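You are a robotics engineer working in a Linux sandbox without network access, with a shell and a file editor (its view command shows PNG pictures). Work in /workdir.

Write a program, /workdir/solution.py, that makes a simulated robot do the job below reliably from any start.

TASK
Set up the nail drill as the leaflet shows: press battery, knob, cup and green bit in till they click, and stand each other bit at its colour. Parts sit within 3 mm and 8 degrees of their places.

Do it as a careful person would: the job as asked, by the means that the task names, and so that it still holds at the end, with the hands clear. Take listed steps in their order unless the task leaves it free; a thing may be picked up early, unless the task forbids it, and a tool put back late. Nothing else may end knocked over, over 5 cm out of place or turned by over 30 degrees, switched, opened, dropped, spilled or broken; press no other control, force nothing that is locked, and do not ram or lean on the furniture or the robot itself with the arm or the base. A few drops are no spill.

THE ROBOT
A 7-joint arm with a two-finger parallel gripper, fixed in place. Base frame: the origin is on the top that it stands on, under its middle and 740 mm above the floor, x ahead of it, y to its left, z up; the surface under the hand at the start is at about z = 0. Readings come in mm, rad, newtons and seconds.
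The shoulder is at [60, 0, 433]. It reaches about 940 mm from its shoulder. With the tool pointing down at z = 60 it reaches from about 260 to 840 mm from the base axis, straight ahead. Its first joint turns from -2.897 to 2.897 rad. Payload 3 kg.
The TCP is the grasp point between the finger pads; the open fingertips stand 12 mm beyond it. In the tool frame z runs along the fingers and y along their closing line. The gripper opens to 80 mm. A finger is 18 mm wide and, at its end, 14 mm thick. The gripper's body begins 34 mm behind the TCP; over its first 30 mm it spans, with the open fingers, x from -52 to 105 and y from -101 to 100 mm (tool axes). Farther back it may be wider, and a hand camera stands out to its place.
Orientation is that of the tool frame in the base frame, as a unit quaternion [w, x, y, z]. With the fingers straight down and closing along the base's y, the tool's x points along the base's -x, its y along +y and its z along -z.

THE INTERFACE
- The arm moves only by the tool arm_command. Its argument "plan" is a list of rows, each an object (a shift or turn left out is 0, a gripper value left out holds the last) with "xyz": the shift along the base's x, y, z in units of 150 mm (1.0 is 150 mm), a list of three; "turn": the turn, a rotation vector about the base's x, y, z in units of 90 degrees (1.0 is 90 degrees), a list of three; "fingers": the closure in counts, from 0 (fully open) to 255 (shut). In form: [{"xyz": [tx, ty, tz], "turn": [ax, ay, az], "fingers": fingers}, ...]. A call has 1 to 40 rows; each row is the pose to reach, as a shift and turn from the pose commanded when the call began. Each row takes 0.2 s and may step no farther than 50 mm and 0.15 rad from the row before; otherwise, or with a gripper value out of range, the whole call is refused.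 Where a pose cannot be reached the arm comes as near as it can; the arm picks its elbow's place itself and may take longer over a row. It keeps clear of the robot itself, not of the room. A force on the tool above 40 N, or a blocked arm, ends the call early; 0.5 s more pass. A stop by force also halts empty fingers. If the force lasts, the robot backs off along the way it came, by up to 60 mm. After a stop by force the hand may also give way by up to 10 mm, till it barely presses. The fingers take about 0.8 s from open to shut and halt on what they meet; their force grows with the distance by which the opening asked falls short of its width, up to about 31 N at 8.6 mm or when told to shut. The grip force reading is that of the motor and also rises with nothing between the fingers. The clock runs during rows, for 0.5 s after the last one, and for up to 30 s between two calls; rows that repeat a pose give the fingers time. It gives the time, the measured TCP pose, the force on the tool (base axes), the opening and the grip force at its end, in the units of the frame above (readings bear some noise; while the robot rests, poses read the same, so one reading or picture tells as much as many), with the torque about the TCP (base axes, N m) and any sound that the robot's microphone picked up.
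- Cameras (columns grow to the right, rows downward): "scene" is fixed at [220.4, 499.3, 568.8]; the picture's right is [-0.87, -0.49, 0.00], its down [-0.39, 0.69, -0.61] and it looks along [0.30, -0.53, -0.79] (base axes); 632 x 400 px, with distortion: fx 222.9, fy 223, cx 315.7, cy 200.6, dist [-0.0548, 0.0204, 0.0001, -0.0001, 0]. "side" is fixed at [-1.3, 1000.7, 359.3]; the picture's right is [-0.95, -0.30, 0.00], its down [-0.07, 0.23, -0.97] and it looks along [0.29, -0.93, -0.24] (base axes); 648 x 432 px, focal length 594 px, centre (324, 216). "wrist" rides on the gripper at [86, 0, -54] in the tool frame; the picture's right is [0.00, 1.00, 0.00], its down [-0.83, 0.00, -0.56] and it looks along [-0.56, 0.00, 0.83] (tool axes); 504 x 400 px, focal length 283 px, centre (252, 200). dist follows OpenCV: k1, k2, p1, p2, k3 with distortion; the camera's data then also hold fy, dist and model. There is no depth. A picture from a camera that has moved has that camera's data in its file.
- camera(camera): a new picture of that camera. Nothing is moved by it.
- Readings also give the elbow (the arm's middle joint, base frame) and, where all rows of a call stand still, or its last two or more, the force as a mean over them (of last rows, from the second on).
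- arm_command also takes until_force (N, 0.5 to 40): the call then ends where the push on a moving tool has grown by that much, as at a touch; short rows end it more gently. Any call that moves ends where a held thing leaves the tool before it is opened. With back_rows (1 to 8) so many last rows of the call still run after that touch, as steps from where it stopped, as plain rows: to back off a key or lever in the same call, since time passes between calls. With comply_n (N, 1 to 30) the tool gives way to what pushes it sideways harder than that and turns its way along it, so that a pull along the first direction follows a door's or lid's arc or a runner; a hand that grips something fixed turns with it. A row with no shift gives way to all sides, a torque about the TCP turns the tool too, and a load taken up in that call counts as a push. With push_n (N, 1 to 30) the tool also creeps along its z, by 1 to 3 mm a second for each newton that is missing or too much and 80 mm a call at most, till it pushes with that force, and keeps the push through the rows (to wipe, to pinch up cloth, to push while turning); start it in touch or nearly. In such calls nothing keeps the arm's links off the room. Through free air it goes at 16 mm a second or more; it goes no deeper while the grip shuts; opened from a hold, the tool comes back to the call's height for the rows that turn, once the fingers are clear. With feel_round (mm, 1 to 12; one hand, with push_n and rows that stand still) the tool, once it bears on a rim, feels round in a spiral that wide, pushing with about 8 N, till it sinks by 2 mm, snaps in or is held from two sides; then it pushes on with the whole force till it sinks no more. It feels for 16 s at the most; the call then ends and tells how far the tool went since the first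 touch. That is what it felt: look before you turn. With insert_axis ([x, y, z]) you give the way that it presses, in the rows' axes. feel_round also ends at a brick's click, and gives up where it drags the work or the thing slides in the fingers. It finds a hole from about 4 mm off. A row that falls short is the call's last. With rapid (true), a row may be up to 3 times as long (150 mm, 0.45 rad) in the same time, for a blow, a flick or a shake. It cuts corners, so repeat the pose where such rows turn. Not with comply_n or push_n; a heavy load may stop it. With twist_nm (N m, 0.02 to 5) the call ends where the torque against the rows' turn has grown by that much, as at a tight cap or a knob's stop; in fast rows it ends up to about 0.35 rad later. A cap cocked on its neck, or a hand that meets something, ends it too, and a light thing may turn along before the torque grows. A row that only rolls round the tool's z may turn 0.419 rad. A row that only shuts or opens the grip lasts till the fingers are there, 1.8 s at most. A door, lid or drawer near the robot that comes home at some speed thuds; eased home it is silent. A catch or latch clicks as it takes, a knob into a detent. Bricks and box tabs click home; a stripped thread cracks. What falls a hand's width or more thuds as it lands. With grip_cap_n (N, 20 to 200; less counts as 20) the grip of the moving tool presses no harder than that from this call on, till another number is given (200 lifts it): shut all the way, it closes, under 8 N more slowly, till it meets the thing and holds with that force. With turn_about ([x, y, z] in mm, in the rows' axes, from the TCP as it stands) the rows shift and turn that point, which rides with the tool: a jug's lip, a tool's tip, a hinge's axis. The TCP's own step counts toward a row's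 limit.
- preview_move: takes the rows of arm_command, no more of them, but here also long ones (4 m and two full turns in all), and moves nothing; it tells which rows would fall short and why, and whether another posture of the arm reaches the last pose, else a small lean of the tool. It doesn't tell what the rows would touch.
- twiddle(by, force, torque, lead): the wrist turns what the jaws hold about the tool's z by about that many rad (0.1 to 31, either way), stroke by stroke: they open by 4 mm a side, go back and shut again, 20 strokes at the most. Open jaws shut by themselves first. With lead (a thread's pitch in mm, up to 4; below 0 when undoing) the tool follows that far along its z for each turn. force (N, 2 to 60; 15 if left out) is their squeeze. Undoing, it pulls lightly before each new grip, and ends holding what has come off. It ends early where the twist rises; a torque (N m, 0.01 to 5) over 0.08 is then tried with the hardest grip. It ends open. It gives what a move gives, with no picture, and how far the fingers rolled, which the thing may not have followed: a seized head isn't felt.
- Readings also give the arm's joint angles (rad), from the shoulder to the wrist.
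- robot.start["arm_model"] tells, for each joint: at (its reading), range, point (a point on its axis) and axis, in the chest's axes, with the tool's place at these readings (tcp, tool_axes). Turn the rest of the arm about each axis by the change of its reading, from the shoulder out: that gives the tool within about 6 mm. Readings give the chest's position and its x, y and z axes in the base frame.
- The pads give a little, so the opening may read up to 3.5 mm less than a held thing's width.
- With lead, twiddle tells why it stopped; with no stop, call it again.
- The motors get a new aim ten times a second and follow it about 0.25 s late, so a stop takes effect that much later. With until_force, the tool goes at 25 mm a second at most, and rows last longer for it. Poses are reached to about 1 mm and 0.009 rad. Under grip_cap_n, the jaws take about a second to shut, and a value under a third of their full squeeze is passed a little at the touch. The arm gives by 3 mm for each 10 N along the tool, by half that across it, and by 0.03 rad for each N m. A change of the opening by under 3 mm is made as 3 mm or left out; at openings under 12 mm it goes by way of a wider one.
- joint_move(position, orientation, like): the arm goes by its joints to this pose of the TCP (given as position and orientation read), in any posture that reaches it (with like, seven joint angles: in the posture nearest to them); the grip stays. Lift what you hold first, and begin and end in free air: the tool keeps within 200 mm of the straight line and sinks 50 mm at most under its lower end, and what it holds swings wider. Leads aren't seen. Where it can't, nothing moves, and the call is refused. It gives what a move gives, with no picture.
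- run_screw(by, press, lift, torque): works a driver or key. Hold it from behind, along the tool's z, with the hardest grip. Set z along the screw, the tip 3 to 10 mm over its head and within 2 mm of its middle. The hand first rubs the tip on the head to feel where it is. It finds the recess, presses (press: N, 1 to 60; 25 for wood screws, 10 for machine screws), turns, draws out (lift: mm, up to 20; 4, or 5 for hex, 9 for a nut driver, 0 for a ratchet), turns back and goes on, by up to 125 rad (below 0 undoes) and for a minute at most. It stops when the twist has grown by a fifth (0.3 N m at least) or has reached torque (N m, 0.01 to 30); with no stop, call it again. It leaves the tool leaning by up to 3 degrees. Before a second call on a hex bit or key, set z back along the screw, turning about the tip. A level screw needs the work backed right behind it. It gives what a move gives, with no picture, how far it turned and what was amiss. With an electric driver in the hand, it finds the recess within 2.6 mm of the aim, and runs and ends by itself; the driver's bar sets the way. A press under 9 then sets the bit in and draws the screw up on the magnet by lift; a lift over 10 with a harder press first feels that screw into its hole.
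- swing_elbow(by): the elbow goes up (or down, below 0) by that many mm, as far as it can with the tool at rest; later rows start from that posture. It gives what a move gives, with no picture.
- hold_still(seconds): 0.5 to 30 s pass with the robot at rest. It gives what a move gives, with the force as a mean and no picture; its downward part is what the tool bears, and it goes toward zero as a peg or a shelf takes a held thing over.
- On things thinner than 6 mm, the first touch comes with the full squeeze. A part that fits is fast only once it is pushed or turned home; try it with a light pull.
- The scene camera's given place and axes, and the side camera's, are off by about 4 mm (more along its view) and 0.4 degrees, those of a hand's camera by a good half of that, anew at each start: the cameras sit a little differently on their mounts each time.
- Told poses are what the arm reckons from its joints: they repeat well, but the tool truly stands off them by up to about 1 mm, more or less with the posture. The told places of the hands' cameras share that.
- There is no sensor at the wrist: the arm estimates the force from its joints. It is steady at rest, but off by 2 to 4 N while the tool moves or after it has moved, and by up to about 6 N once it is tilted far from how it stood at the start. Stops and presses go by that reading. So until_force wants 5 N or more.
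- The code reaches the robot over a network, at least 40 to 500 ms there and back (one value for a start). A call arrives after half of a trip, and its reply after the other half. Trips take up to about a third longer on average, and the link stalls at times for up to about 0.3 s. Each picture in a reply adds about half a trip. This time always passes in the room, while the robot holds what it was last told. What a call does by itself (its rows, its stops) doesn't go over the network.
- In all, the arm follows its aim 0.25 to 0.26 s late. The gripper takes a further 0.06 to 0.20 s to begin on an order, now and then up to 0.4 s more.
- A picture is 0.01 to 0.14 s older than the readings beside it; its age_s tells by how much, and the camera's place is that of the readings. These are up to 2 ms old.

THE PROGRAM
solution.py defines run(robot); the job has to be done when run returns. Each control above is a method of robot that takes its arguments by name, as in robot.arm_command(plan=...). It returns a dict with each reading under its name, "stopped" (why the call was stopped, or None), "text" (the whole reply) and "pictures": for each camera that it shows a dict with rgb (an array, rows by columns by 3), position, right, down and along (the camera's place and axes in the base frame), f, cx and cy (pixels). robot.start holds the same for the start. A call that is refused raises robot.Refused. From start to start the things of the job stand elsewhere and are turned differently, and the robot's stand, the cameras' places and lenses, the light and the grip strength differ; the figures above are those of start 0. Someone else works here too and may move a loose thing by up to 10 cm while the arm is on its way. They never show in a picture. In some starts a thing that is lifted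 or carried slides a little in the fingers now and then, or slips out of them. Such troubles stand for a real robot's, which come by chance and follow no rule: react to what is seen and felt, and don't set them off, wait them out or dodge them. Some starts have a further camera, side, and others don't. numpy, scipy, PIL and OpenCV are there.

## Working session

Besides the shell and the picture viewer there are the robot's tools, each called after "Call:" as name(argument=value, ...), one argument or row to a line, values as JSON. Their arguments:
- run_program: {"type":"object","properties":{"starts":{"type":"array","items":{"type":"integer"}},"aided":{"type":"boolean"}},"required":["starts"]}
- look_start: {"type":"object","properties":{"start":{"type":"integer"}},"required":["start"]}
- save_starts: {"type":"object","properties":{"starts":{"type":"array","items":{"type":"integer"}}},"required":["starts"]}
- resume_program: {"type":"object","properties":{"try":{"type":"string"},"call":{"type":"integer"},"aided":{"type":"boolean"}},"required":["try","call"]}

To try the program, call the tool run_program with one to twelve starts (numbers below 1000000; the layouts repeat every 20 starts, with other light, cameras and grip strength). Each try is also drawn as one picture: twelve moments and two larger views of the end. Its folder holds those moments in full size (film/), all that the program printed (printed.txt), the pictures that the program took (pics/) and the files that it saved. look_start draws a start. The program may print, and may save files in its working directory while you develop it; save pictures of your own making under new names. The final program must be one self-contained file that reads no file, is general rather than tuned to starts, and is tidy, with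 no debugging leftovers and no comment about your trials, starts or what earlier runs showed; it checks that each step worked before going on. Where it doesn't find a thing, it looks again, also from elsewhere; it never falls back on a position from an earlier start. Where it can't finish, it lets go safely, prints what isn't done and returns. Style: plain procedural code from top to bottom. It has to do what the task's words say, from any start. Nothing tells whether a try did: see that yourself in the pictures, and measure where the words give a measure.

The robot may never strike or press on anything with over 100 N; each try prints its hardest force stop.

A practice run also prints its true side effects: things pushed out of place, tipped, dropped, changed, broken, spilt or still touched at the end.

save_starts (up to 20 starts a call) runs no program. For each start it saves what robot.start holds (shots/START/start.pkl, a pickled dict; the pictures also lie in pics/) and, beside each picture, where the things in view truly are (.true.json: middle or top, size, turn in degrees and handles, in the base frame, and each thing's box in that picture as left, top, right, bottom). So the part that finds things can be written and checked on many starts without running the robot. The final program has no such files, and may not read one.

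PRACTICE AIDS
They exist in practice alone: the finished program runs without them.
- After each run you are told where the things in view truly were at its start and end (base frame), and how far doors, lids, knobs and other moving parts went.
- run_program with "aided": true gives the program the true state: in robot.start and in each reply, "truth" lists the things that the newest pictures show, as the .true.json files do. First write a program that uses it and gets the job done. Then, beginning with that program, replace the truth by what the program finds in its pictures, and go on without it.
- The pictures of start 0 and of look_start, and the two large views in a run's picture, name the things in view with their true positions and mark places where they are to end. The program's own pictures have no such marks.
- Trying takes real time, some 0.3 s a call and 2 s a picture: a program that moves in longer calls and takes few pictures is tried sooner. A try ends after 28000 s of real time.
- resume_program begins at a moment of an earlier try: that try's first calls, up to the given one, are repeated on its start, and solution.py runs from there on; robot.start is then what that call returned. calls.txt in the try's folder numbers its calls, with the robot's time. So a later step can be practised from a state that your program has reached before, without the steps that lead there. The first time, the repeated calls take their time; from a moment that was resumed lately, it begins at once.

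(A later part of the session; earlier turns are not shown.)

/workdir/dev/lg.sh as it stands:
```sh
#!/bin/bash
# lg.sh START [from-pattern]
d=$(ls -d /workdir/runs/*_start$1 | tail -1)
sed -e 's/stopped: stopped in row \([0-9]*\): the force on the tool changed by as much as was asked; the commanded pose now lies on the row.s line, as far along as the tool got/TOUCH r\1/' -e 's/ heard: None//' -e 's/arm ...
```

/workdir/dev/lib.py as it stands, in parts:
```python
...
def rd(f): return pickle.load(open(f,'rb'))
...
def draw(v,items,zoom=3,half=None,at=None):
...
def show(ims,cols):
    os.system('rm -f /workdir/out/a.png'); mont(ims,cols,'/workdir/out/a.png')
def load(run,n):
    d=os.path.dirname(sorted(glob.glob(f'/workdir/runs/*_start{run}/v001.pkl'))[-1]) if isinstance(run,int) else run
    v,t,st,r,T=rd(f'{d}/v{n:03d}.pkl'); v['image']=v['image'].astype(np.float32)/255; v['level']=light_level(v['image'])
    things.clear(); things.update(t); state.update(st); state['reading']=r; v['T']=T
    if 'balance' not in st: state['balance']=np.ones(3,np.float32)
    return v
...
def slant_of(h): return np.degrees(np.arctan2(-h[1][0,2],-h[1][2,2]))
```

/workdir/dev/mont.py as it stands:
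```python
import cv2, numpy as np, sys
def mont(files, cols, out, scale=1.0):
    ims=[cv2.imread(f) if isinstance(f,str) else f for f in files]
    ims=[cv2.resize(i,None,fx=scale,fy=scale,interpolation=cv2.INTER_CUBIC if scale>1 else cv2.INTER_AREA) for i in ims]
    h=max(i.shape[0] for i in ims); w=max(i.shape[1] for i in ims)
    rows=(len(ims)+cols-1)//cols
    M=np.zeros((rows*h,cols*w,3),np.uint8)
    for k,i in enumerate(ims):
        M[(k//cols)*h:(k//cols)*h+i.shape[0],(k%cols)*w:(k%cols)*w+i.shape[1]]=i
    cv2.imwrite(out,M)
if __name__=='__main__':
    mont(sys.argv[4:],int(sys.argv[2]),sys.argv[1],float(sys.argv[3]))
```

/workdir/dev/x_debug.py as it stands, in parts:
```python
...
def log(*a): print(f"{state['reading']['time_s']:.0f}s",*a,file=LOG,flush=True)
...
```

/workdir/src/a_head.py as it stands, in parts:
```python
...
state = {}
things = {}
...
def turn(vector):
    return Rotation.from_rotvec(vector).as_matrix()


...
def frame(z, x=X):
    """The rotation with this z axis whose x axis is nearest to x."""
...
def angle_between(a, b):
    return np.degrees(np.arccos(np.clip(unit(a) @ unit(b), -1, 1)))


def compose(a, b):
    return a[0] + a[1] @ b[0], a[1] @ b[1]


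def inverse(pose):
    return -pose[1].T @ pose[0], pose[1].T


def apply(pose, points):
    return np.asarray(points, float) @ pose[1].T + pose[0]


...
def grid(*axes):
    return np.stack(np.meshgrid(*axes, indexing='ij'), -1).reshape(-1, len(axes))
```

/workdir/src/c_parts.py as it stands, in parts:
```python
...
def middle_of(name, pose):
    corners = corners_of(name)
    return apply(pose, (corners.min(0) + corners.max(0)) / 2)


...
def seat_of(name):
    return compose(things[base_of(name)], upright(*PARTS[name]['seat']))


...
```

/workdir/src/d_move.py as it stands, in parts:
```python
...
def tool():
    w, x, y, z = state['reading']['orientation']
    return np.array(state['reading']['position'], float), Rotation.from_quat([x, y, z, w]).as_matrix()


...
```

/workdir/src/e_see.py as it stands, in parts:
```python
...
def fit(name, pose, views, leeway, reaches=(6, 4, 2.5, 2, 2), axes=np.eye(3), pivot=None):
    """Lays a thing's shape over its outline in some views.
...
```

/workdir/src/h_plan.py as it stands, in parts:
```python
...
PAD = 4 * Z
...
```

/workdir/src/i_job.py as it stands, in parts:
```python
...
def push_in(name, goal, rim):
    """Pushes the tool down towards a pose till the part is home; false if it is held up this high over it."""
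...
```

```bash
cd /workdir; dev/lg.sh 357 "FORCED DROP black" | grep "black\|TOUCH" | grep -v "plan_pick.*False\|REFUSED\|grasped grip\|refine" | cut -c1-175 | head -70
```

```text
1448s FORCED DROP black
1455s pick black RAISED Failed('the black slipped out of the fingers') v 163 call 736
1455s prepare black RAISED Failed('the black slipped out of the fingers') v 163 call 736
1496s inspect black v170 c758 cpu6 (True, 'err [-0.5 0.3 0.7] tilt 83:82')
1553s call 775 TOUCH r7 F [0.1, -0.5, -0.9] at [223.5, 35.2, 14.1] gap 25.9
1583s call 791 TOUCH r10 F [0.5, -1.5, 0.2] at [45.8, 571.8, 14.8] gap 10.8
1622s call 813 TOUCH r9 F [0.7, -0.1, -1.1] at [41.2, 572.9, 15.1] gap 25.7
1654s call 832 TOUCH r15 F [2.1, 0.4, -0.5] at [304.8, 209.1, 56.2] gap 10.5
1667s plan_pick black v185 c839 cost 20.2 slant -75 skew 0 at [290.1 29.9 14.3] open 22 q [-0.8 0.6 0.5 2.8 -2.6 0.3 1.7] goal [329. 141.3 21.4]
1667s plan_pick black v185 c839 cpu16 cost 11.3 slant 75 skew -0 at [290.1 29.9 14.3] open 22 q [0.7 0.5 -0.3 2.8 2.6 0.3 0.5] goal [200.7 406.9 21.7]
1719s call 851 TOUCH r4 F [1.0, -1.2, -0.1] at [287.9, 28.4, 33.4] gap 21.6
1725s pick black RAISED Failed('the hand was held up on its way') v 187 call 853
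1725s prepare black RAISED Failed('the hand was held up on its way') v 187 call 853
1725s plan_pick black v187 c853 cost 20.6 slant -75 skew 0 at [290.1 29.9 14.3] open 22 q [-0.8 0.6 0.5 2.8 -2.6 0.3 1.7] goal [329. 141.3 21.4]
1725s plan_pick black v187 c853 cpu13 cost 11.7 slant -75 skew 0 at [290.1 29.9 14.3] open 22 q [-0.8 0.6 0.5 2.8 -2.6 0.3 1.7] goal [449.3 -321.4 2. ]
1777s call 866 TOUCH r4 F [1.4, -1.5, 0.5] at [287.8, 28.5, 33.3] gap 21.6
1783s pick black RAISED Failed('the hand was held up on its way') v 189 call 868
1783s prepare black RAISED Failed('the hand was held up on its way') v 189 call 868
1914s plan_pick black v209 c944 cost 22.3 slant -75 skew 0 at [290.1 29.9 14.3] open 22 q [-0.8 0.6 0.5 2.8 -2.6 0.3 1.7] goal [329. 141.3 21.4]
1914s plan_pick black v209 c944 cpu13 cost 11.5 slant 75 skew -0 at [290.1 29.9 14.3] open 22 q [0.7 0.5 -0.3 2.8 2.6 0.3 0.5] goal [305.7 412.4 21.7]
1962s call 953 TOUCH r4 F [1.9, -1.5, 0.6] at [287.9, 28.2, 33.3] gap 21.9
1968s pick black RAISED Failed('the hand was held up on its way') v 211 call 955
1968s prepare black RAISED Failed('the hand was held up on its way') v 211 call 955
2042s call 993 TOUCH r6 F [2.4, -0.3, -0.9] at [321.0, 173.3, 82.9] gap 8.9
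2070s plan_pick black v220 c1016 cost 22.8 slant -75 skew 0 at [290.1 29.9 14.3] open 19 q [-0.8 0.6 0.5 2.8 -2.6 0.3 1.7] goal [328.6 141.5 21.6]
2070s plan_pick black v220 c1016 cpu12 cost 10.1 slant -90 skew 0 at [291. 30.3 14.2] open 22 q [-0.4 0.5 0.2 2.8 -1.7 0.2 1. ] goal [264.4 431. 21.7]
2123s call 1030 TOUCH r7 F [2.1, -1.7, -0.1] at [290.8, 30.2, 13.5] gap 21.9
2132s pick black v224 c1035 
2151s call 1044 TOUCH r8 F [0.9, -1.6, -0.3] at [246.3, 461.3, 33.7] gap 11.3
2172s inspect black v226 c1054 (True, 'err [-0.8 -0.5 -0.6] tilt 83:82')
2172s plan_pick black v226 c1054 cost 10.5 slant 30 skew -0 at [244.9 462.8 35.3] open 27 q [1.5 1. -0.1 1.6 -0.4 1.4 -0.4] goal [328.6 141.5 21.6]
2172s prepare black v226 c1054 cpu61 
2197s call 1067 TOUCH r8 F [1.8, 0.8, 0.8] at [245.6, 463.6, 34.6] gap 27.3
2206s pick black v230 c1072 
2236s call 1089 TOUCH r4 F [0.9, -1.1, -1.9] at [327.8, 134.6, 77.6] gap 11.1
2240s push_in black v233 c1091 False left [0.6 -0.2 17.4] F [0.2, -1.8, 4.8] 
2244s call 1095 TOUCH r4 F [0.3, -1.7, -2.4] at [327.1, 136.4, 77.4] gap 11.1
2249s push_in black v234 c1098 False left [-0.1 -1.3 16.8] F [0.2, -3.0, 6.6] 
2253s call 1102 TOUCH r4 F [1.0, -1.9, -3.4] at [326.6, 132.6, 76.9] gap 11.1
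2257s push_in black v235 c1105 False left [-0.3 -1.4 16.7] F [-0.3, -3.7, 6.9] 
2261s call 1109 TOUCH r5 F [0.3, -1.8, -1.8] at [324.8, 135.3, 76.1] gap 11.1
2268s push_in black v236 c1113 False left [0.2 -0.8 15.4] F [0.7, -4.6, 6.9] 
2272s call 1117 TOUCH r6 F [0.4, -2.1, -2.0] at [329.5, 134.3, 74.6] gap 11.1
2295s push_in black v237 c1138 True left [0.4 -0.5 -3.2] F [0.2, -0.1, 5.3] 
2295s offset_from_seat black v238 c1139 0.563715737213645 err [-5.9 -10.8 -7.3] tilt 0:67
2302s offset_from_seat black v239 c1143 4.527718571633638 err [-5.9 -10.8 -2.3] tilt 0:82
2328s offset_from_seat black v241 c1155 -2.8724178625708383 err [-5.9 -10.8 -2.3] tilt 0:82
2328s place black RAISED Failed('the black is not where it was') v 241 call 1155
2384s offset_from_seat black v248 c1180 -4.313092876713451 err [-5.9 -10.8 -2.3] tilt 0:82
2439s call 1212 TOUCH r4 F [1.4, -1.5, -2.0] at [308.1, 236.6, 78.6] gap 9.2
2448s call 1219 TOUCH r5 F [1.2, -1.6, -0.1] at [307.1, 235.2, 77.6] gap 9.2
2471s offset_from_seat black v259 c1239 -10.790388561346616 err [-6.5 -12.5 -1.3] tilt 0:82
2492s offset_from_seat black v261 c1249 -12.889294274646096 err [-6.5 -12.5 -1.3] tilt 0:82
2545s offset_from_seat black v268 c1275 -10.005307844979992 err [-6.5 -12.5 -1.3] tilt 0:82
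2545s offset_from_seat black v269 c1276 -8.167534551964716 err [-6.5 -12.5 -1.3] tilt 0:82
2566s offset_from_seat black v271 c1287 -7.891642337366466 err [-6.5 -12.5 -1.3] tilt 0:82
2615s offset_from_seat black v278 c1312 -1.8645801331149947 err [-6.5 -12.5 -1.3] tilt 0:82
```

```bash
cd /workdir; dev/lg.sh 359 "FORCED DROP blue" | grep -v "plan_pick.*False\|REFUSED\|grasped grip\|refine" | cut -c1-175 | head -24; echo ....; dev/lg.sh 341 "FORCED DROP green" | grep -v "plan_pick.*False\|REFUSED\|grasped grip\|refine" | cut -c1-175 | head -30
```

```text
1552s FORCED DROP blue
1558s pick blue RAISED Failed('the blue slipped out of the fingers') v 224 call 976
1569s survey v230 c988 [50, 15, -20, -55, -90, -125]
1581s inspect blue v232 c994 (True, 'err [-0.1 0. -0.4] tilt 96:101')
1581s take_stock v232 c994 cpu6 
1581s plan_drag blue v232 c994 cpu20 None
1613s drag blue RAISED Failed('the hand has no room') v 232 call 995
1613s prepare blue RAISED Failed('the hand has no room') v 232 call 995
1613s plan_drag blue v232 c995 cpu21 None
1644s drag blue RAISED Failed('the hand has no room') v 232 call 996
1644s prepare blue RAISED Failed('the hand has no room') v 232 call 996
1644s plan_drag blue v232 c996 cpu17 None
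1675s drag blue RAISED Failed('the hand has no room') v 232 call 997
1675s prepare blue RAISED Failed('the hand has no room') v 232 call 997
1675s plan_pick red v232 c997 cost 1.4 slant -0 skew 0 at [133.5 -349. 49.1] open 24 q [-1.6 0.4 0. 2.8 -0.7 -0.1 1.8] goal [252.8 -234.2 20.8]
1675s prepare red v232 c997 
1696s measure_hold v236 c1012 grip@[-0.3 -0.3 5.6] tip@[-2.2 0.7 46.5] slant -2.7 side -1.4 gap 8.9 err [-0.6 -0.7 -2.4] tilt 5:5
1696s pick red v236 c1012 
1714s measure_hold v237 c1026 grip@[-0. 0.5 5.9] tip@[-1.6 1.5 46.9] slant -2.2 side -1.4 gap 8.9 err [-0.9 0.1 -2.9] tilt 1:1
1715s measure_hold v238 c1028 grip@[-0.2 0.5 5.8] tip@[-1.8 1.2 46.8] slant -2.4 side -0.9 gap 8.9 err [-0. 0.4 -2.2] tilt 0:1
1717s measure_hold v239 c1030 grip@[-0.2 0.1 5.6] tip@[-2.1 0.9 46.6] slant -2.6 side -1.2 gap 8.9 err [-1.2 0.9 -2.4] tilt 0:1
1720s call 1033 TOUCH r6 F [-0.4, 0.9, 2.6] at [252.3, -234.6, 82.7] gap 9.2
1735s push_in red v239 c1051 True left [-0.4 0.2 -0.7] F [0.9, -1.1, 9.9] 
1735s offset_from_seat red v240 c1052 -0.49132146231992024 err [-0.5 0. -0.9] tilt 0:2
....
877s FORCED DROP green
883s pick green RAISED Failed('the green slipped out of the fingers') v 124 call 540
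900s survey v129 c553 [50, 15, -20, -55, -90]
915s inspect green v131 c561 (True, 'err [0.2 -0.5 -0.1] tilt 90:90')
915s take_stock v131 c561 cpu6 
915s plan_pick green v131 c561 cpu9 cost 11.5 slant -114 skew 17 at [186.9 -197.2 35.8] open 27 q [-0.9 0.4 -0.2 2.8 1.2 0.5 -0.1] goal [374. -388.1 4.9]
948s call 572 TOUCH r7 F [0.1, 2.1, -0.2] at [187.2, -196.5, 35.2] gap 28.1
956s measure_hold v135 c577 grip@[-8.8 0. 7.1] tip@[-41.4 2. -8.2] slant -115.1 side -3.1 gap 8.7 err [-0.6 0.6 -0.8] tilt 91:91
956s pick green v135 c577 
970s call 584 TOUCH r10 F [-0.1, 0.3, 0.8] at [343.4, -415.1, 15.9] gap 8.7
991s inspect green v137 c595 cpu4 (True, 'err [-0.4 -0.2 -0.1] tilt 90:90')
991s put_down v137 c595 cpu6 
991s plan_pick green v137 c595 cost 7.2 slant 53 skew -0 at [345.7 -413.8 16.2] open 24 q [-1.4 0.8 0.2 2.1 0.8 0.7 0.6] goal [312.8 -29. 137.3]
991s prepare green v137 c595 cpu28 
1007s call 606 TOUCH r7 F [0.7, 1.3, -0.6] at [345.5, -414.0, 15.4] gap 24.7
1015s measure_hold v141 c611 grip@[-6. 0.1 10.5] tip@[21.7 -0.3 33.5] slant 50.4 side 0.6 gap 8.7 err [-0.1 0.2 -2.3] tilt 88:91
1015s pick green v141 c611 
1022s joint_move call 614 stopped: the held thing left the tool; the commanded pose is now the measured one heard: thud, thud F [-0.1, -0.4, -3.6] at [391.7, -322.5, 296.0] ga
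1023s place green RAISED Failed('the green slipped out of the fingers') v 141 call 614
1035s survey v146 c625 [50, 15, -20, -55, -90]
1035s take_stock v146 c625 
1051s survey v151 c637 [50, 15, -20, -55, -90]
1051s take_stock v151 c637 
1069s survey v156 c650 [50, 15, -20, -55, -90]
1069s take_stock v156 c650 
1084s survey v161 c662 [50, 15, -20, -55, -90]
1084s inspect green RAISED Failed('the camera could not get near') v 161 call 662
1084s take_stock RAISED Failed('the camera could not get near') v 161 call 662
1104s survey v166 c674 [50, 15, -20, -55, -90]
1104s take_stock v166 c674 
```

```bash
cd /workdir; cat > dev/t50.py <<'E'
exec(open('/workdir/dev/lib.py').read())
ims=[]
for n in (233,234,235,236,237,238):
    v=load(357,n); h=v['held']['black']; T=v['T']['black']; print(n,T['centre'],T['tilt'],middle_of('black',h),state['hold'][0],slant_of(state['hold']),h[0]-seat_of('black')[0])
    ims.append(draw(v,[('black',h),('dock',things['dock'])],zoom=2,half=110,at=h[0]+Z*10))
for n in (186,187):
    v=load(357,n); ims.append(draw(v,[('black',things['black'])],zoom=1)[:440,:440] if 0 else cv2.resize(draw(v,[('black',things['black'])],zoom=1),(440,440)))
show(ims,4)
E
python dev/t50.py
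```

```text
233 [330.0, 143.0, 63.0] 2 [329.11 143.33  64.61] [10.81  1.85 38.6 ] 27.061295225245996 [-0.    0.31 21.98]
234 [331.0, 146.0, 66.0] 15 [329.27 142.71  64.64] [20.56  1.8  34.57] 43.51196236437367 [ 0.2  -0.52 21.98]
235 [331.0, 150.0, 65.0] 17 [329.08 145.54  63.83] [20.3   1.96 34.4 ] 43.31064430685324 [-0.05  2.4  21.17]
236 [331.0, 146.0, 66.0] 20 [329.07 141.21  64.26] [19.82  2.49 34.48] 42.72624304221029 [-0.09 -1.95 21.6 ]
237 [329.0, 150.0, 65.0] 25 [326.98 143.69  62.38] [20.21  2.41 34.43] 43.218582179328585 [-2.2   0.46 19.72]
238 [335.0, 154.0, 50.0] 67 [331.35 142.34  39.55] [19.94  2.83 34.08] 43.145584265894065 [ 2.07 -0.7  -3.11]
```

View /workdir/out/a.png

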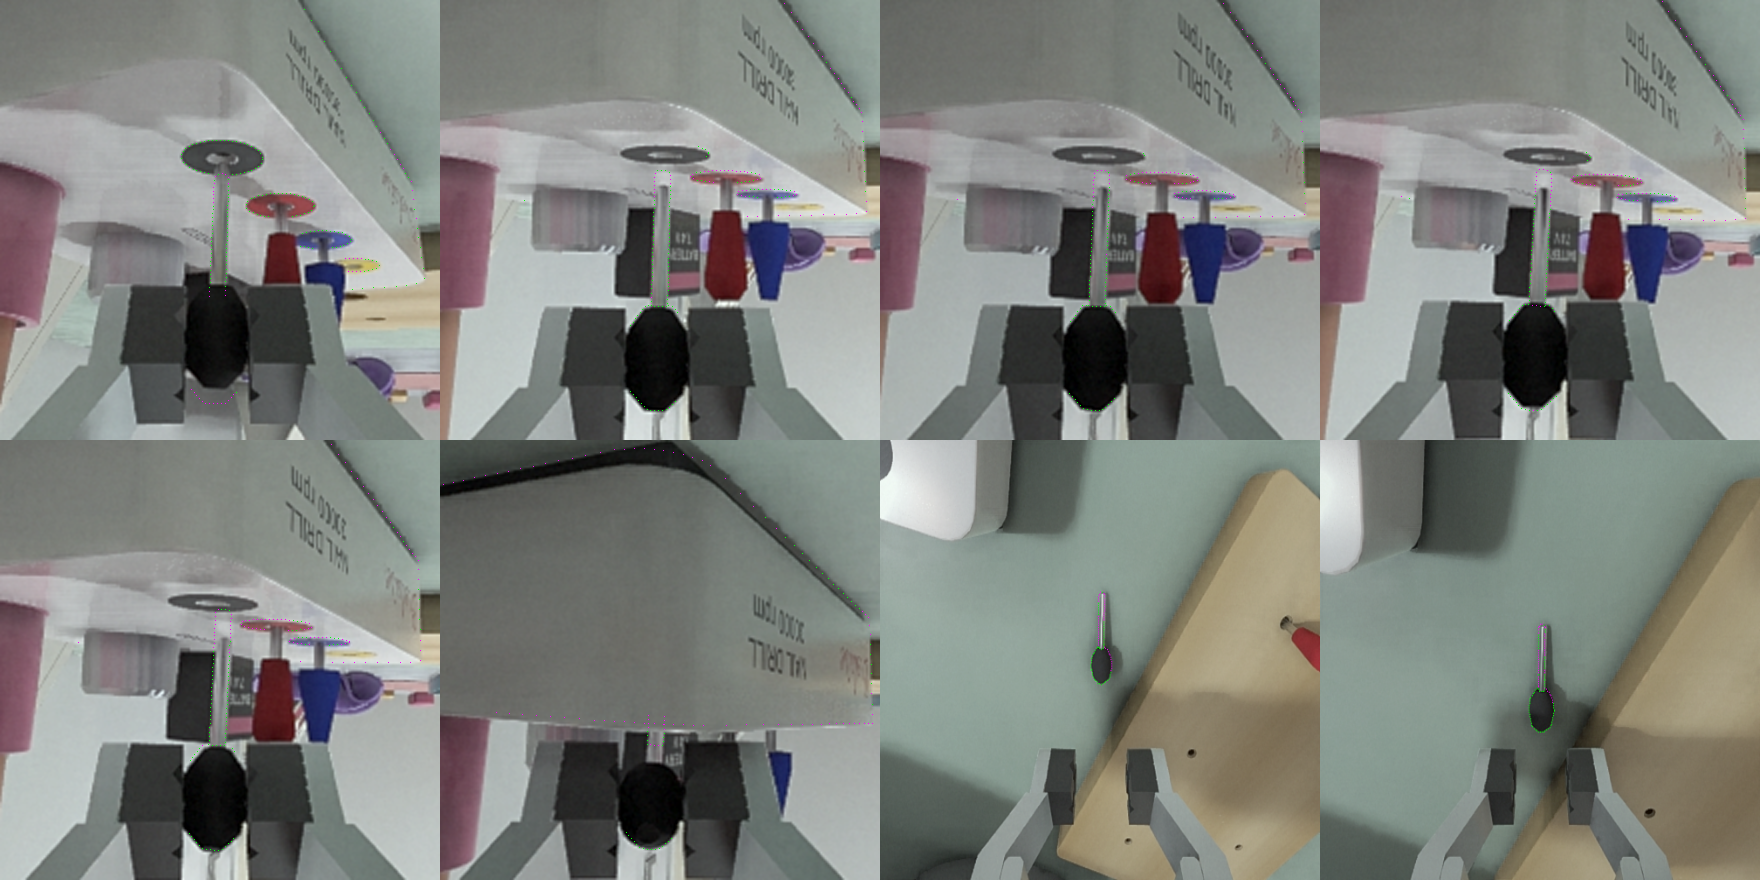

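```bash
cd /workdir; for d in runs/02[29]_* runs/03[234]_*; do awk -v d=${d#runs/} '/push_in/{ if ($0 ~ / False /) {m[$3]++} else {t[$3]++} } END{s=""; for (k in m) s=s" "k":"m[k]; if (s!="") print d, s}' $d/log.txt; done; cat > dev/t51.py <<'E'
exec(open('/workdir/dev/lib.py').read())
import re
# collect hold measurements: log tilt estimate against the truth
for d in sorted(glob.glob('/workdir/runs/02[29]_*')+glob.glob('/workdir/runs/03[234]_*')):
    for l in open(d+'/log.txt'):
        m=re.search(r'measure_hold +v(\d+).*slant (\S+) side.*tilt (\d+):(\d+)',l)
        if m and abs(int(m.group(3))-int(m.group(4)))>4:
            v,t,st,r,T=rd(f'{d}/v{int(m.group(1)):03d}.pkl'); print(d[-12:],m.group(1),st['held'],m.group(2),m.group(3),m.group(4),end=' | ')
E
python dev/t51.py
```

```text
022_start260  knob:4
022_start267  handpiece:4
022_start269  blue:1
022_start272  yellow:11
022_start273  blue:1
022_start278  knob:1 blue:1
029_start280  blue:21
029_start281  yellow:1 blue:5
029_start294  blue:1
029_start296  battery:1
029_start315  black:1
032_start302  red:1
032_start304  green:2
032_start310  cup:1 black:2
033_start326  red:3 black:1
033_start333  yellow:1
033_start337  yellow:1
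033_start339  battery:1
034_start341  battery:9
034_start352  battery:1 yellow:1
034_start357  battery:9 yellow:1 black:4
034_start359  black:5
022_start263 93 black 8.0 3 8 | 022_start263 94 black 7.8 1 8 | 022_start263 95 black 9.3 1 8 | 022_start263 96 black 8.0 1 9 | 022_start264 80 battery -54.7 77 90 | 022_start264 86 battery 6.7 1 180 | 022_start264 87 battery 7.4 1 179 | 022_start264 88 battery 7.5 0 180 | 022_start264 89 battery 7.1 0 180 | 022_start267 33 black 109.8 90 82 | 022_start267 64 handpiece 27.9 5 0 | 022_start267 65 handpiece 27.4 0 5 | 022_start267 66 handpiece 27.2 0 5 | 022_start267 67 handpiece 26.9 0 6 | 022_start267 68 handpiece 26.7 0 7 | 022_start267 69 handpiece 26.5 0 8 | 022_start271 108 yellow 4.6 5 0 | 022_start272 129 yellow 17.6 19 2 | 022_start272 130 yellow 17.6 0 18 | 022_start272 131 yellow 17.4 0 18 | 022_start272 132 yellow 17.8 1 18 | 022_start272 133 yellow 17.6 0 19 | 022_start272 134 yellow 18.1 0 19 | 022_start272 135 yellow 17.7 0 19 | 022_start272 136 yellow 17.8 0 20 | 022_start272 137 yellow 17.5 0 20 | 022_start272 138 yellow 17.6 0 21 | 022_start272 139 yellow 17.7 0 21 | 022_start272 140 yellow 17.6 0 21 | 022_start272 141 yellow 17.8 0 22 | 022_start272 142 yellow 17.1 1 22 | 022_start272 143 yellow 17.5 1 22 | 022_start272 144 yellow 17.7 0 22 | 022_start272 145 yellow 19.1 2 22 | 022_start275 101 blue -11.1 27 3 | 022_start275 175 blue 7.5 10 2 | 022_start278 54 knob -7.5 8 1 | 022_start278 55 knob -7.8 0 8 | 022_start278 56 knob -7.6 1 8 | 022_start278 57 knob -9.0 1 7 | 029_start280 108 blue 37.9 1 6 | 029_start280 109 blue 38.1 0 6 | 029_start280 110 blue 37.9 0 6 | 029_start280 111 blue 37.2 1 7 | 029_start280 112 blue 38.4 1 8 | 029_start280 113 blue 37.9 1 11 | 029_start280 114 blue 37.2 1 14 | 029_start280 115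 blue 37.8 1 14 | 029_start280 116 blue 37.4 0 15 | 029_start280 117 blue 36.1 2 15 | 029_start280 118 blue 36.5 0 13 | 029_start280 119 blue 36.8 1 13 | 029_start280 120 blue 38.0 1 14 | 029_start288 85 black 21.9 0 8 | 029_start296 34 black -63.8 77 82 | 033_start333 164 black -82.7 88 82 | 033_start333 238 yellow 9.3 10 1 | 033_start339 49 battery 8.9 9 0 | 034_start357 233 black 43.5 16 2 | 034_start357 234 black 43.3 1 15 | 034_start357 235 black 42.7 1 17 | 034_start357 236 black 43.2 0 20 | 034_start357 237 black 43.1 1 25 | 034_start357 252 yellow 4.4 30 24 | 034_start357 253 yellow 3.8 1 6 | 034_start357 254 yellow 3.4 1 7 | 034_start357 255 yellow 4.0 1 7 | 034_start357 256 yellow 3.8 0 7 | 034_start359 167 black 43.1 1 11 | 034_start359 168 black 42.7 0 11 | 034_start359 169 black 42.6 0 11 | 034_start359 170 black 42.6 0 11 | 034_start359 171 black 42.9 1 12 | 034_start359 172 black 43.0 0 13 | 
```

```bash
cd /workdir; cat > dev/t52.py <<'E'
exec(open('/workdir/dev/lib.py').read())
import re
D=sorted(glob.glob('/workdir/runs/02[129]_*')+glob.glob('/workdir/runs/03[234]_*'))[int(sys.argv[1])::2]
out=[]
for d in D:
    L=open(d+'/log.txt').read(); first=None; misses=0
    for m in re.finditer(r'(grasped grip@.*\n.*?)?measure_hold +v(\d+)|(push_in.*False)',L):
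        if m.group(3): misses+=1; continue
        k=int(m.group(2)); v=load(d,k); name=state['held']
        if first is None or first[0]!=name or not np.allclose(first[1],state['origin'][0]): first=(name,state['origin'][0],state['grasped']); misses=0; count=0
        count+=1
        if count>8 or name not in v['T']: continue
        g=first[2]; hand=tool(); pivot=apply(inverse(g),PAD); C=[]
        pose,rows=fit(name,compose(hand,g),[v],(0.3,0.6,0.3,2,1,1),axes=hand[1],pivot=pivot); C.append((pose,rows[:,6:].astype(np.float32)))
        for slide,swivel in grid([0,-4,4,-9,9],[0,-0.2,0.2,-0.45,0.45]):
            rot=turn(Y*swivel)@g[1]; start=(PAD-rot@(pivot+Z*slide),rot)
            axes=hand[1]@frame(rot[:,2],np.cross(Y,rot[:,2]))
            pose,rows=fit(name,compose(hand,start),[v],(0.25,1,2,3,4,3),(9,6,4,2,2),axes,pivot+Z*slide); C.append((pose,rows[:,6:].astype(np.float32)))
        out.append(dict(run=d[-12:],k=k,name=name,g=g,hand=hand,T=v['T'][name],C=C,misses=misses,count=count,was=state['hold']))
    pickle.dump(out,open(f'/workdir/out/holds{sys.argv[1]}.pkl','wb'))
print('done',len(out))
E
(python dev/t52.py 0 > out/r0.txt 2>&1 &); (python dev/t52.py 1 > out/r1.txt 2>&1 &); for s in 341 357; do dev/lg.sh $s "FORCED DROP battery" | grep -v "plan_pick.*False\|REFUSED\|grasped grip\|TOUCH" | awk '/place battery/{print; exit} /pick battery v/{f=1} f' | cut -c1-150 | head -24; echo; done
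```

```text
349s plan_pick battery v49 c179 cost 0.6 slant 0 skew -0 at [531.9 216.4 71.4] open 35 q [-0.1 0.6 0.4 2.3 -0.6 0.4 -3.4] goal [403.9 -93.8 13.8]
349s prepare battery v49 c179 
361s refine battery v50 c185 [531.3 215.8 18.7] err [-0.7 -1.1 -1.4] tilt 0:0
363s refine battery v51 c187 [531.5 216. 19.1] err [-0.5 -0.9 -1. ] tilt 0:0
365s refine battery v52 c189 [531.8 216.5 20. ] err [-0.2 -0.4 -0.1] tilt 0:0
372s measure_hold v53 c194 grip@[-0. 0. 4.4] tip@[-0.7 -0.1 52.4] slant -0.8 side 0.2 gap 20.9 err [-0.3 -0.3 -0.7] tilt 1:0
372s pick battery v53 c194 
381s refine dock v54 c203 [370.7 -43.9 40. ] err [-0.3 -0.9 -0. ] tilt 0:0
381s measure_hold v54 c203 grip@[0.1 -0.1 4.5] tip@[-0.2 -0.1 52.5] slant -0.4 side 0.1 gap 20.9 err [-0.2 -0.1 -0.9] tilt 0:1
384s refine dock v55 c205 [370.7 -43.6 39.9] err [-0.3 -0.6 -0.1] tilt 0:0
384s measure_hold v55 c205 grip@[0. -0.5 4.3] tip@[-0.2 -0.5 52.3] slant -0.3 side 0.0 gap 20.9 err [0.5 -0.2 -0.6] tilt 0:0
386s refine dock v56 c207 [370.7 -43.5 39.9] err [-0.3 -0.5 -0.1] tilt 0:0
386s measure_hold v56 c207 grip@[0. -0.5 4.5] tip@[-0.4 -0.7 52.5] slant -0.6 side 0.2 gap 20.9 err [0. -0. -0.5] tilt 0:0
395s push_in battery v56 c214 False left [0.3 0.6 23.1] F [-3.4, 2.4, 6.4] 
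396s measure_hold v57 c216 grip@[0.1 -0.3 4.5] tip@[0.1 -0.3 52.5] slant 0.0 side -0.0 gap 20.9 err [-0.2 -0.4 -0.8] tilt 1:1
403s push_in battery v57 c221 False left [0.3 -0.3 24.1] F [1.7, -1.7, 4.9] 
405s measure_hold v58 c223 grip@[0. -0.1 4.4] tip@[-0.2 -0.2 52.4] slant -0.2 side 0.0 gap 20.9 err [0.5 0.1 -0.5] tilt 0:0
410s push_in battery v58 c227 False left [-0.5 -0.1 24.5] F [-1.6, 1.1, 6.6] 
412s measure_hold v59 c229 grip@[0. -0.6 4.4] tip@[-0.1 -0.8 52.4] slant -0.2 side 0.3 gap 20.9 err [-0.3 -0.2 -0.7] tilt 0:0
418s push_in battery v59 c234 False left [0.4 1.3 23.7] F [2.5, 3.7, 5.5] 
420s measure_hold v60 c236 grip@[0.1 -0.2 4.5] tip@[-0.1 -0.3 52.5] slant -0.2 side 0.1 gap 20.9 err [0.4 0.1 -0.4] tilt 0:0
427s push_in battery v60 c241 False left [-0.3 -0.9 23.5] F [-2.8, 1.5, 7.2] 
428s measure_hold v61 c243 grip@[0.1 -0.4 4.4] tip@[0.1 -0.4 52.4] slant 0.0 side -0.0 gap 20.9 err [0.3 -0. -0.8] tilt 0:0
434s push_in battery v61 c247 False left [0.7 0.3 25. ] F [-1.2, -2.4, 4.9] 

558s plan_pick battery v58 c247 cost 0.5 slant -0 skew -0 at [189.1 437.7 71.1] open 35 q [0.7 0.5 0.5 2.5 -0.7 0.3 -3.4] goal [361.1 255.7 13.6]
558s prepare battery v58 c247 
570s refine battery v59 c253 [189.5 436.8 18. ] err [-0.4 -1.3 -2.2] tilt 0:0
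574s refine battery v60 c255 [189.3 437.3 19. ] err [-0.7 -0.8 -1.2] tilt 0:0
576s refine battery v61 c257 [189.3 437.4 19.3] err [-0.7 -0.6 -0.8] tilt 0:0
584s measure_hold v62 c262 grip@[0.9 -0.3 4.4] tip@[0.1 -0.5 52.4] slant -0.9 side 0.2 gap 20.8 err [-0.5 -0.5 -0.7] tilt 1:0
584s pick battery v62 c262 
596s refine dock v63 c267 [352.5 196.4 39.4] err [-0.5 0.4 -0.6] tilt 0:0
596s measure_hold v63 c267 grip@[0.7 0.7 3.9] tip@[-0.2 0.6 51.9] slant -1.1 side 0.1 gap 20.8 err [-0.6 0. -0.7] tilt 0:1
600s refine dock v64 c269 [352.5 196.3 39.4] err [-0.5 0.3 -0.6] tilt 0:0
600s measure_hold v64 c269 grip@[0.8 0.5 4. ] tip@[0.1 0.6 52. ] slant -0.8 side -0.1 gap 20.8 err [-0.8 -0.3 -0.6] tilt 0:1
602s refine dock v65 c271 [352.6 196.3 39.4] err [-0.4 0.3 -0.6] tilt 0:0
602s measure_hold v65 c271 grip@[0.9 0.3 3.8] tip@[1.7 0.5 51.8] slant 0.9 side -0.2 gap 20.8 err [-0.7 -0.6 -0.3] tilt 1:0
613s push_in battery v65 c278 False left [0.7 -0.7 23.6] F [1.7, -5.3, 7.8] 
614s measure_hold v66 c280 grip@[0.8 0.6 4.1] tip@[-0.2 1. 52.1] slant -1.2 side -0.5 gap 20.8 err [-0.6 0.6 -0.5] tilt 2:1
624s push_in battery v66 c286 False left [-0. -0.4 23.8] F [-0.8, -3.4, 7.0] 
625s measure_hold v67 c288 grip@[0.9 0.6 4.4] tip@[0. 0.9 52.3] slant -1.0 side -0.4 gap 20.8 err [-0.6 -0. -1.2] tilt 0:1
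634s push_in battery v67 c293 False left [-0.4 0.9 23.8] F [0.5, 0.1, 6.6] 
636s measure_hold v68 c295 grip@[0.7 0.4 4. ] tip@[-0.5 0.8 52. ] slant -1.4 side -0.4 gap 20.8 err [-1.1 0.5 -0.8] tilt 0:1
644s SHORT [0.5 0.7 3.4] call 301 time_s: 645.2 position: [360.4, 256.7, 89.3] orientation: [0.005, 0.783, -0.622, 0.013] force: [0.3, 0.6, 6.8] torqu
645s push_in battery v68 c301 False left [0.6 0.3 23.9] F [0.3, 0.6, 6.8] 
647s measure_hold v69 c303 grip@[0.8 0.4 4.2] tip@[-0.2 0.5 52.2] slant -1.2 side -0.1 gap 20.8 err [-0.5 -0.5 -1.2] tilt 0:1
656s push_in battery v69 c309 False left [-1. 0. 23.8] F [-0.6, -2.3, 8.1] 
658s measure_hold v70 c311 grip@[0.7 0.5 4.1] tip@[-0.5 0.9 52.1] slant -1.4 side -0.5 gap 20.8 err [-0.3 0.2 -1.2] tilt 0:1
```

```bash
cd /workdir; cat > dev/t53.py <<'E'
import re,glob,collections
C=collections.Counter()
for d in sorted(glob.glob('/workdir/runs/01[89]_*')+glob.glob('/workdir/runs/02[129]_*')+glob.glob('/workdir/runs/03[234]_*')):
    L=open(d+'/log.txt').read().split('\n'); cur=None; forced=False; n=0; ev=[]
    for i,l in enumerate(L):
        m=re.search(r'refine (\w+) .*tilt (\d+):',l)
        if m and m.group(1)!='dock' and not (m.group(1)=='handpiece' and cur and cur[0]=='green' and 0): last=(m.group(1),int(m.group(2)))
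        if 'FORCED' in l: forced=True
        m=re.search(r'pick (\w+) (v\d+|RAISED.*slipped)',l)
        if m and 'plan_' not in l:
            if forced: forced=False; continue
            n+=1; kind=('bit' if m.group(1) in('green','red','blue','yellow','black') else 'big', 'lying' if last[1]>45 else 'up'); C[kind+('n',)]+=1
            cur=(m.group(1),kind)
        if re.search(r'(pick|place|put_down) \w* ?RAISED.*slipped',l):
            C[cur[1]+('slip',)]+=1; ev.append(f"#{n} {cur[0]} {cur[1][1]} {l.split()[1]}")
    if ev: print(d[-12:],n,ev)
print(sorted(C.items()))
E
python dev/t53.py
```

```text
022_start264 10 ['#1 battery up pick']
022_start275 9 ['#7 black up place', '#8 yellow up pick', '#9 red up place']
029_start315 10 ['#4 cup lying pick']
032_start306 5 ['#5 handpiece lying place']
032_start310 14 ['#9 yellow up place', '#11 yellow lying pick']
033_start339 5 ['#1 battery up put_down']
034_start341 6 ['#6 green lying place']
034_start359 13 ['#6 green lying place']
[(('big', 'lying', 'n'), 40), (('big', 'lying', 'slip'), 2), (('big', 'up', 'n'), 132), (('big', 'up', 'slip'), 2), (('bit', 'lying', 'n'), 99), (('bit', 'lying', 'slip'), 3), (('bit', 'up', 'n'), 121), (('bit', 'up', 'slip'), 4)]
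```

```bash
cd /workdir; sleep 420; cat out/r0.txt out/r1.txt; python - <<'E'
import pickle
for k in (0,1): o=pickle.load(open(f'/workdir/out/holds{k}.pkl','rb')); print(len(o),o[-1]['run'])
E
```

```text
580 034_start341
607 034_start352
```

```bash
cd /workdir; sleep 75; cat out/r0.txt out/r1.txt; cat > dev/t54.py <<'E'
exec(open('/workdir/dev/lib.py').read())
O=rd('/workdir/out/holds0.pkl')+rd('/workdir/out/holds1.pkl')
O=[o for o in O if not (o['name']=='battery' and o['T']['tilt']>170) and not (o['run'].endswith('264') and o['name']=='battery') and not (o['name']=='blue' and o['run'][-3:] in('275','315'))]
for o in O:
    n=o['name']; T=o['T']; g=compose(o['hand'],o['g']); o['E']=[]
    for p,r in o['C']:
        sup=r[:,1]*np.exp(-.5*(r[:,0]/1.2)**2); w=r[:,2]
        h=compose(inverse(o['hand']),p); slide=(apply(inverse(h),PAD)-apply(inverse(o['g']),PAD))[2]
        o['E'].append((abs(angle_between(p[1][:,2],Z)-T['tilt']),np.linalg.norm(middle_of(n,p)-T['centre']),angle_between(p[1][:,2],g[1][:,2]),slide,len(r),(sup-.22).sum(),((sup-.22)*w).sum(),w.sum()))
    o['E']=np.array(o['E'])
pickle.dump([{k:v for k,v in o.items() if k!='C'} for o in O],open('/workdir/out/holdsE.pkl','wb'))
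print(len(O))
real=[o for o in O if o['E'][0,0]>4 or o['E'][0,1]>3.5]
for o in real:
    E=o['E']; b=E[:,5].argmax(); c=E[:,6].argmax()
    print(o['run'],o['k'],o['name'],'m',o['misses'],f"sl {slant_of(o['g']):.0f}",'base',E[0,[0,1,5,6]].round(1),'best',E[b,[0,1,2,3,5]].round(1),'bestw',E[c,[0,1,2,3,6]].round(1))
E
python dev/t54.py
```

```text
done 627
done 651
1271
022_start263 93 black m 0 sl 8 base [ 4.8  4.3 21.3  5.2] best [ 2.1  5.2  6.2  0.3 23. ] bestw [2.1 5.2 6.2 0.3 6.7]
022_start263 94 black m 0 sl 8 base [ 6.7  4.2 19.5  5.9] best [ 1.7  2.7 11.3 -0.1 20.4] bestw [ 2.9  2.4 11.8 -0.2  7.5]
022_start263 95 black m 0 sl 8 base [ 6.6  4.  25.6  7.6] best [ 5.1  3.1  4.3 -0.7 27.6] bestw [ 4.5  1.9 13.1 -0.6  9.2]
022_start263 96 black m 0 sl 8 base [ 8.   4.9 26.4  8.8] best [ 6.4  1.8 17.  -0.7 28.7] bestw [ 4.1  3.2  6.9 -0.6  9. ]
022_start267 103 blue m 0 sl 22 base [ 5.2  2.4 22.1  3.6] best [ 0.4  1.   5.5  3.3 62.3] bestw [ 0.8  1.5  5.1  3.6 14.4]
022_start267 104 blue m 0 sl 22 base [ 6.   2.1 14.7  2.2] best [ 0.7  1.4  5.2  3.4 59.2] bestw [ 0.7  1.4  5.2  3.4 13.7]
022_start267 105 blue m 0 sl 22 base [ 6.2  2.3 23.8  4.1] best [ 0.7  0.4  5.3  3.3 60.6] bestw [ 0.4  0.5  5.   3.4 13.9]
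022_start276 34 black m 0 sl -76 base [13.8  2.7  1.  -0.2] best [ 1.   4.3 12.5  4.   7.9] bestw [ 1.   4.3 12.5  4.   3.2]
029_start288 85 black m 0 sl 22 base [7.8 2.2 6.1 1.4] best [5.7 1.7 2.6 0.6 6.9] bestw [6.7 1.9 1.6 0.4 1.9]
029_start288 86 black m 0 sl 22 base [6.7 2.6 5.1 1.3] best [ 3.4  2.3 11.6  2.9 19.8] bestw [ 9.8  3.1 18.   3.7  6.1]
029_start288 87 black m 0 sl 22 base [ 7.8  2.7 14.4  4.9] best [ 0.2  1.3  8.1  1.1 31.6] bestw [0.2 1.3 8.1 1.1 8.7]
029_start296 34 black m 0 sl -63 base [ 5.5  1.1 12.8  4. ] best [ 3.5  1.3  9.5 -0.6 16.8] bestw [ 4.1  1.8  1.8 -1.7  5.8]
029_start296 83 black m 0 sl 35 base [5.3 2.4 7.8 3.3] best [ 0.1  1.6  5.7  0.1 35.8] bestw [0.1 1.6 5.7 0.1 8.5]
029_start296 101 blue m 0 sl -30 base [0.3 4.2 0.8 0.2] best [ 1.2  4.1  2.6  4.7 28.5] bestw [ 1.8  5.8  3.3  6.3 10.2]
029_start296 102 blue m 0 sl -30 base [3.5 4.2 4.2 1.1] best [ 0.7  4.5  2.8  5.4 29. ] bestw [ 0.7  4.5  2.8  5.4 10.7]
029_start296 103 blue m 0 sl -30 base [ 2.7  4.2 -0.5 -0.3] best [ 1.   4.5  6.7  6.3 26.7] bestw [1.5 5.4 3.3 6.5 9.9]
032_start302 178 blue m 0 sl 67 base [ 4.5  2.1 23.6  2.5] best [ 0.8  1.1  7.9 -3.  57. ] bestw [ 0.7  1.   7.8 -3.  13.7]
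032_start306 83 cup m 0 sl 51 base [ 1.   4.5 72.  14.5] best [ 3.1  4.3  2.4  1.3 72.8] bestw [ 0.6  3.9  4.   0.8 15.1]
032_start306 102 cup m 0 sl 46 base [ 0.9  3.7 93.6 18.2] best [ 0.9  3.7  1.2  0.3 93.6] bestw [ 0.7  3.7  1.5  0.3 18.3]
034_start341 80 knob m 0 sl 0 base [  0.5   6.2 -37.9  -6.8] best [ 0.6  0.6  1.4  6.6 62.3] bestw [ 0.6  1.   1.4  6.9 11.9]
034_start341 81 knob m 0 sl 0 base [  0.7   6.  -33.5  -5.5] best [ 7.4  3.3  7.9  8.8 53.2] bestw [7.4 3.3 7.9 8.8 9.8]
034_start341 82 knob m 0 sl 0 base [  0.3   6.7 -26.2  -4.3] best [ 7.2  2.3  7.6  8.7 47.4] bestw [7.2 2.3 7.6 8.7 8.5]
034_start341 83 knob m 0 sl 0 base [  0.2   6.2 -23.7  -3.8] best [ 7.   2.9  7.6  8.6 45.1] bestw [7.  2.9 7.6 8.6 8.2]
034_start357 236 black m 3 sl 28 base [ 6.7  2.5 36.1  9.4] best [ 1.8  1.3  7.4  2.4 39.6] bestw [ 1.8  1.3  7.4  2.4 12.1]
034_start357 237 black m 4 sl 28 base [11.5  3.8 33.4  9.6] best [ 1.1  0.9 11.4  2.4 38.1] bestw [ 1.1  0.9 11.4  2.4 11. ]
034_start357 252 yellow m 0 sl 4 base [ 5.8  1.3 33.9  7.7] best [ 0.5  1.5  6.  -0.2 37.1] bestw [ 0.7  1.6  5.9 -0.2  8.9]
034_start357 253 yellow m 0 sl 4 base [ 4.9  1.  31.   7.7] best [ 1.   1.   5.4 -0.9 32.8] bestw [ 0.8  1.2  5.6 -1.   8.7]
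034_start357 254 yellow m 0 sl 4 base [ 6.5  1.4 24.1  6.3] best [ 0.9  0.5  6.  -0.9 26.3] bestw [ 0.9  0.9  6.  -1.1  7.9]
034_start357 255 yellow m 0 sl 4 base [ 6.3  1.2 24.2  6.6] best [10.3  3.9 16.8 -1.2 29.6] bestw [ 0.8  1.7  5.7 -0.7  7.9]
034_start357 256 yellow m 1 sl 4 base [ 6.8  1.2 24.4  6.6] best [ 4.8  3.1 11.9 -1.2 32.5] bestw [ 1.6  1.5  5.4 -0.7  9.2]
021_start250 34 blue m 0 sl -71 base [15.9  4.  14.1  5. ] best [ 0.1  1.  14.4 -5.1 36.5] bestw [ 0.1  1.  14.4 -5.1 10.4]
022_start269 87 black m 0 sl 37 base [7.2 2.9 9.9 4.1] best [21.1  6.3 20.5  4.  17.7] bestw [21.4  6.  20.8  3.9  7.2]
022_start269 88 black m 0 sl 37 base [8.6 2.  8.2 2.2] best [ 9.4  3.  12.9  0.5 37.3] bestw [13.8  4.2 16.9  0.   8.4]
022_start269 89 black m 0 sl 37 base [6.7 2.1 3.  1.2] best [26.8  7.1 25.3  4.8 26.6] bestw [26.8  7.1 25.3  4.8  6. ]
022_start278 32 blue m 0 sl 119 base [ 4.7  1.4 25.9  8.3] best [ 5.4  4.4  2.4  3.1 33.6] bestw [5.4 4.4 2.4 3.1 9.4]
032_start310 143 black m 0 sl 50 base [ 6.9  1.6 13.4  6.6] best [ 3.8  2.8 12.1 -1.  33.6] bestw [ 3.8  2.8 12.1 -1.  10.7]
032_start310 144 black m 0 sl 50 base [ 6.5  1.8 31.7 10.9] best [ 2.7  1.3 10.8 -0.7 36.1] bestw [ 3.8  1.5 11.9 -0.9 11.8]
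032_start310 145 black m 0 sl 50 base [ 7.1  1.9 32.8 11.4] best [ 2.5  2.  10.7 -1.1 36.2] bestw [ 3.3  2.  12.8 -1.5 12.1]
032_start310 146 black m 1 sl 50 base [ 7.1  1.6 30.7  9.8] best [ 3.7  1.7 11.7 -1.4 35.1] bestw [ 3.7  1.7 11.7 -1.4 11. ]
032_start310 147 black m 2 sl 50 base [ 6.7  2.2 32.8 10.8] best [ 3.6  2.5 11.7 -1.1 36.8] bestw [ 3.5  2.6 12.  -1.1 12.2]
033_start333 164 black m 0 sl -83 base [ 6.2  1.7 19.2  5.6] best [ 0.1  0.7  6.5  0.8 21.1] bestw [0.1 0.7 6.5 0.8 7.8]
034_start359 140 green m 0 sl 58 base [3.  6.8 5.6 0.2] best [ 1.9  1.8  3.7  7.5 45.5] bestw [ 0.8  3.   5.4  7.8 13.7]
034_start359 166 black m 0 sl 50 base [ 5.7  1.9 15.6  6.7] best [ 3.9  3.9 10.6  3.1 41.6] bestw [ 3.9  3.9 10.6  3.1 11.3]
```

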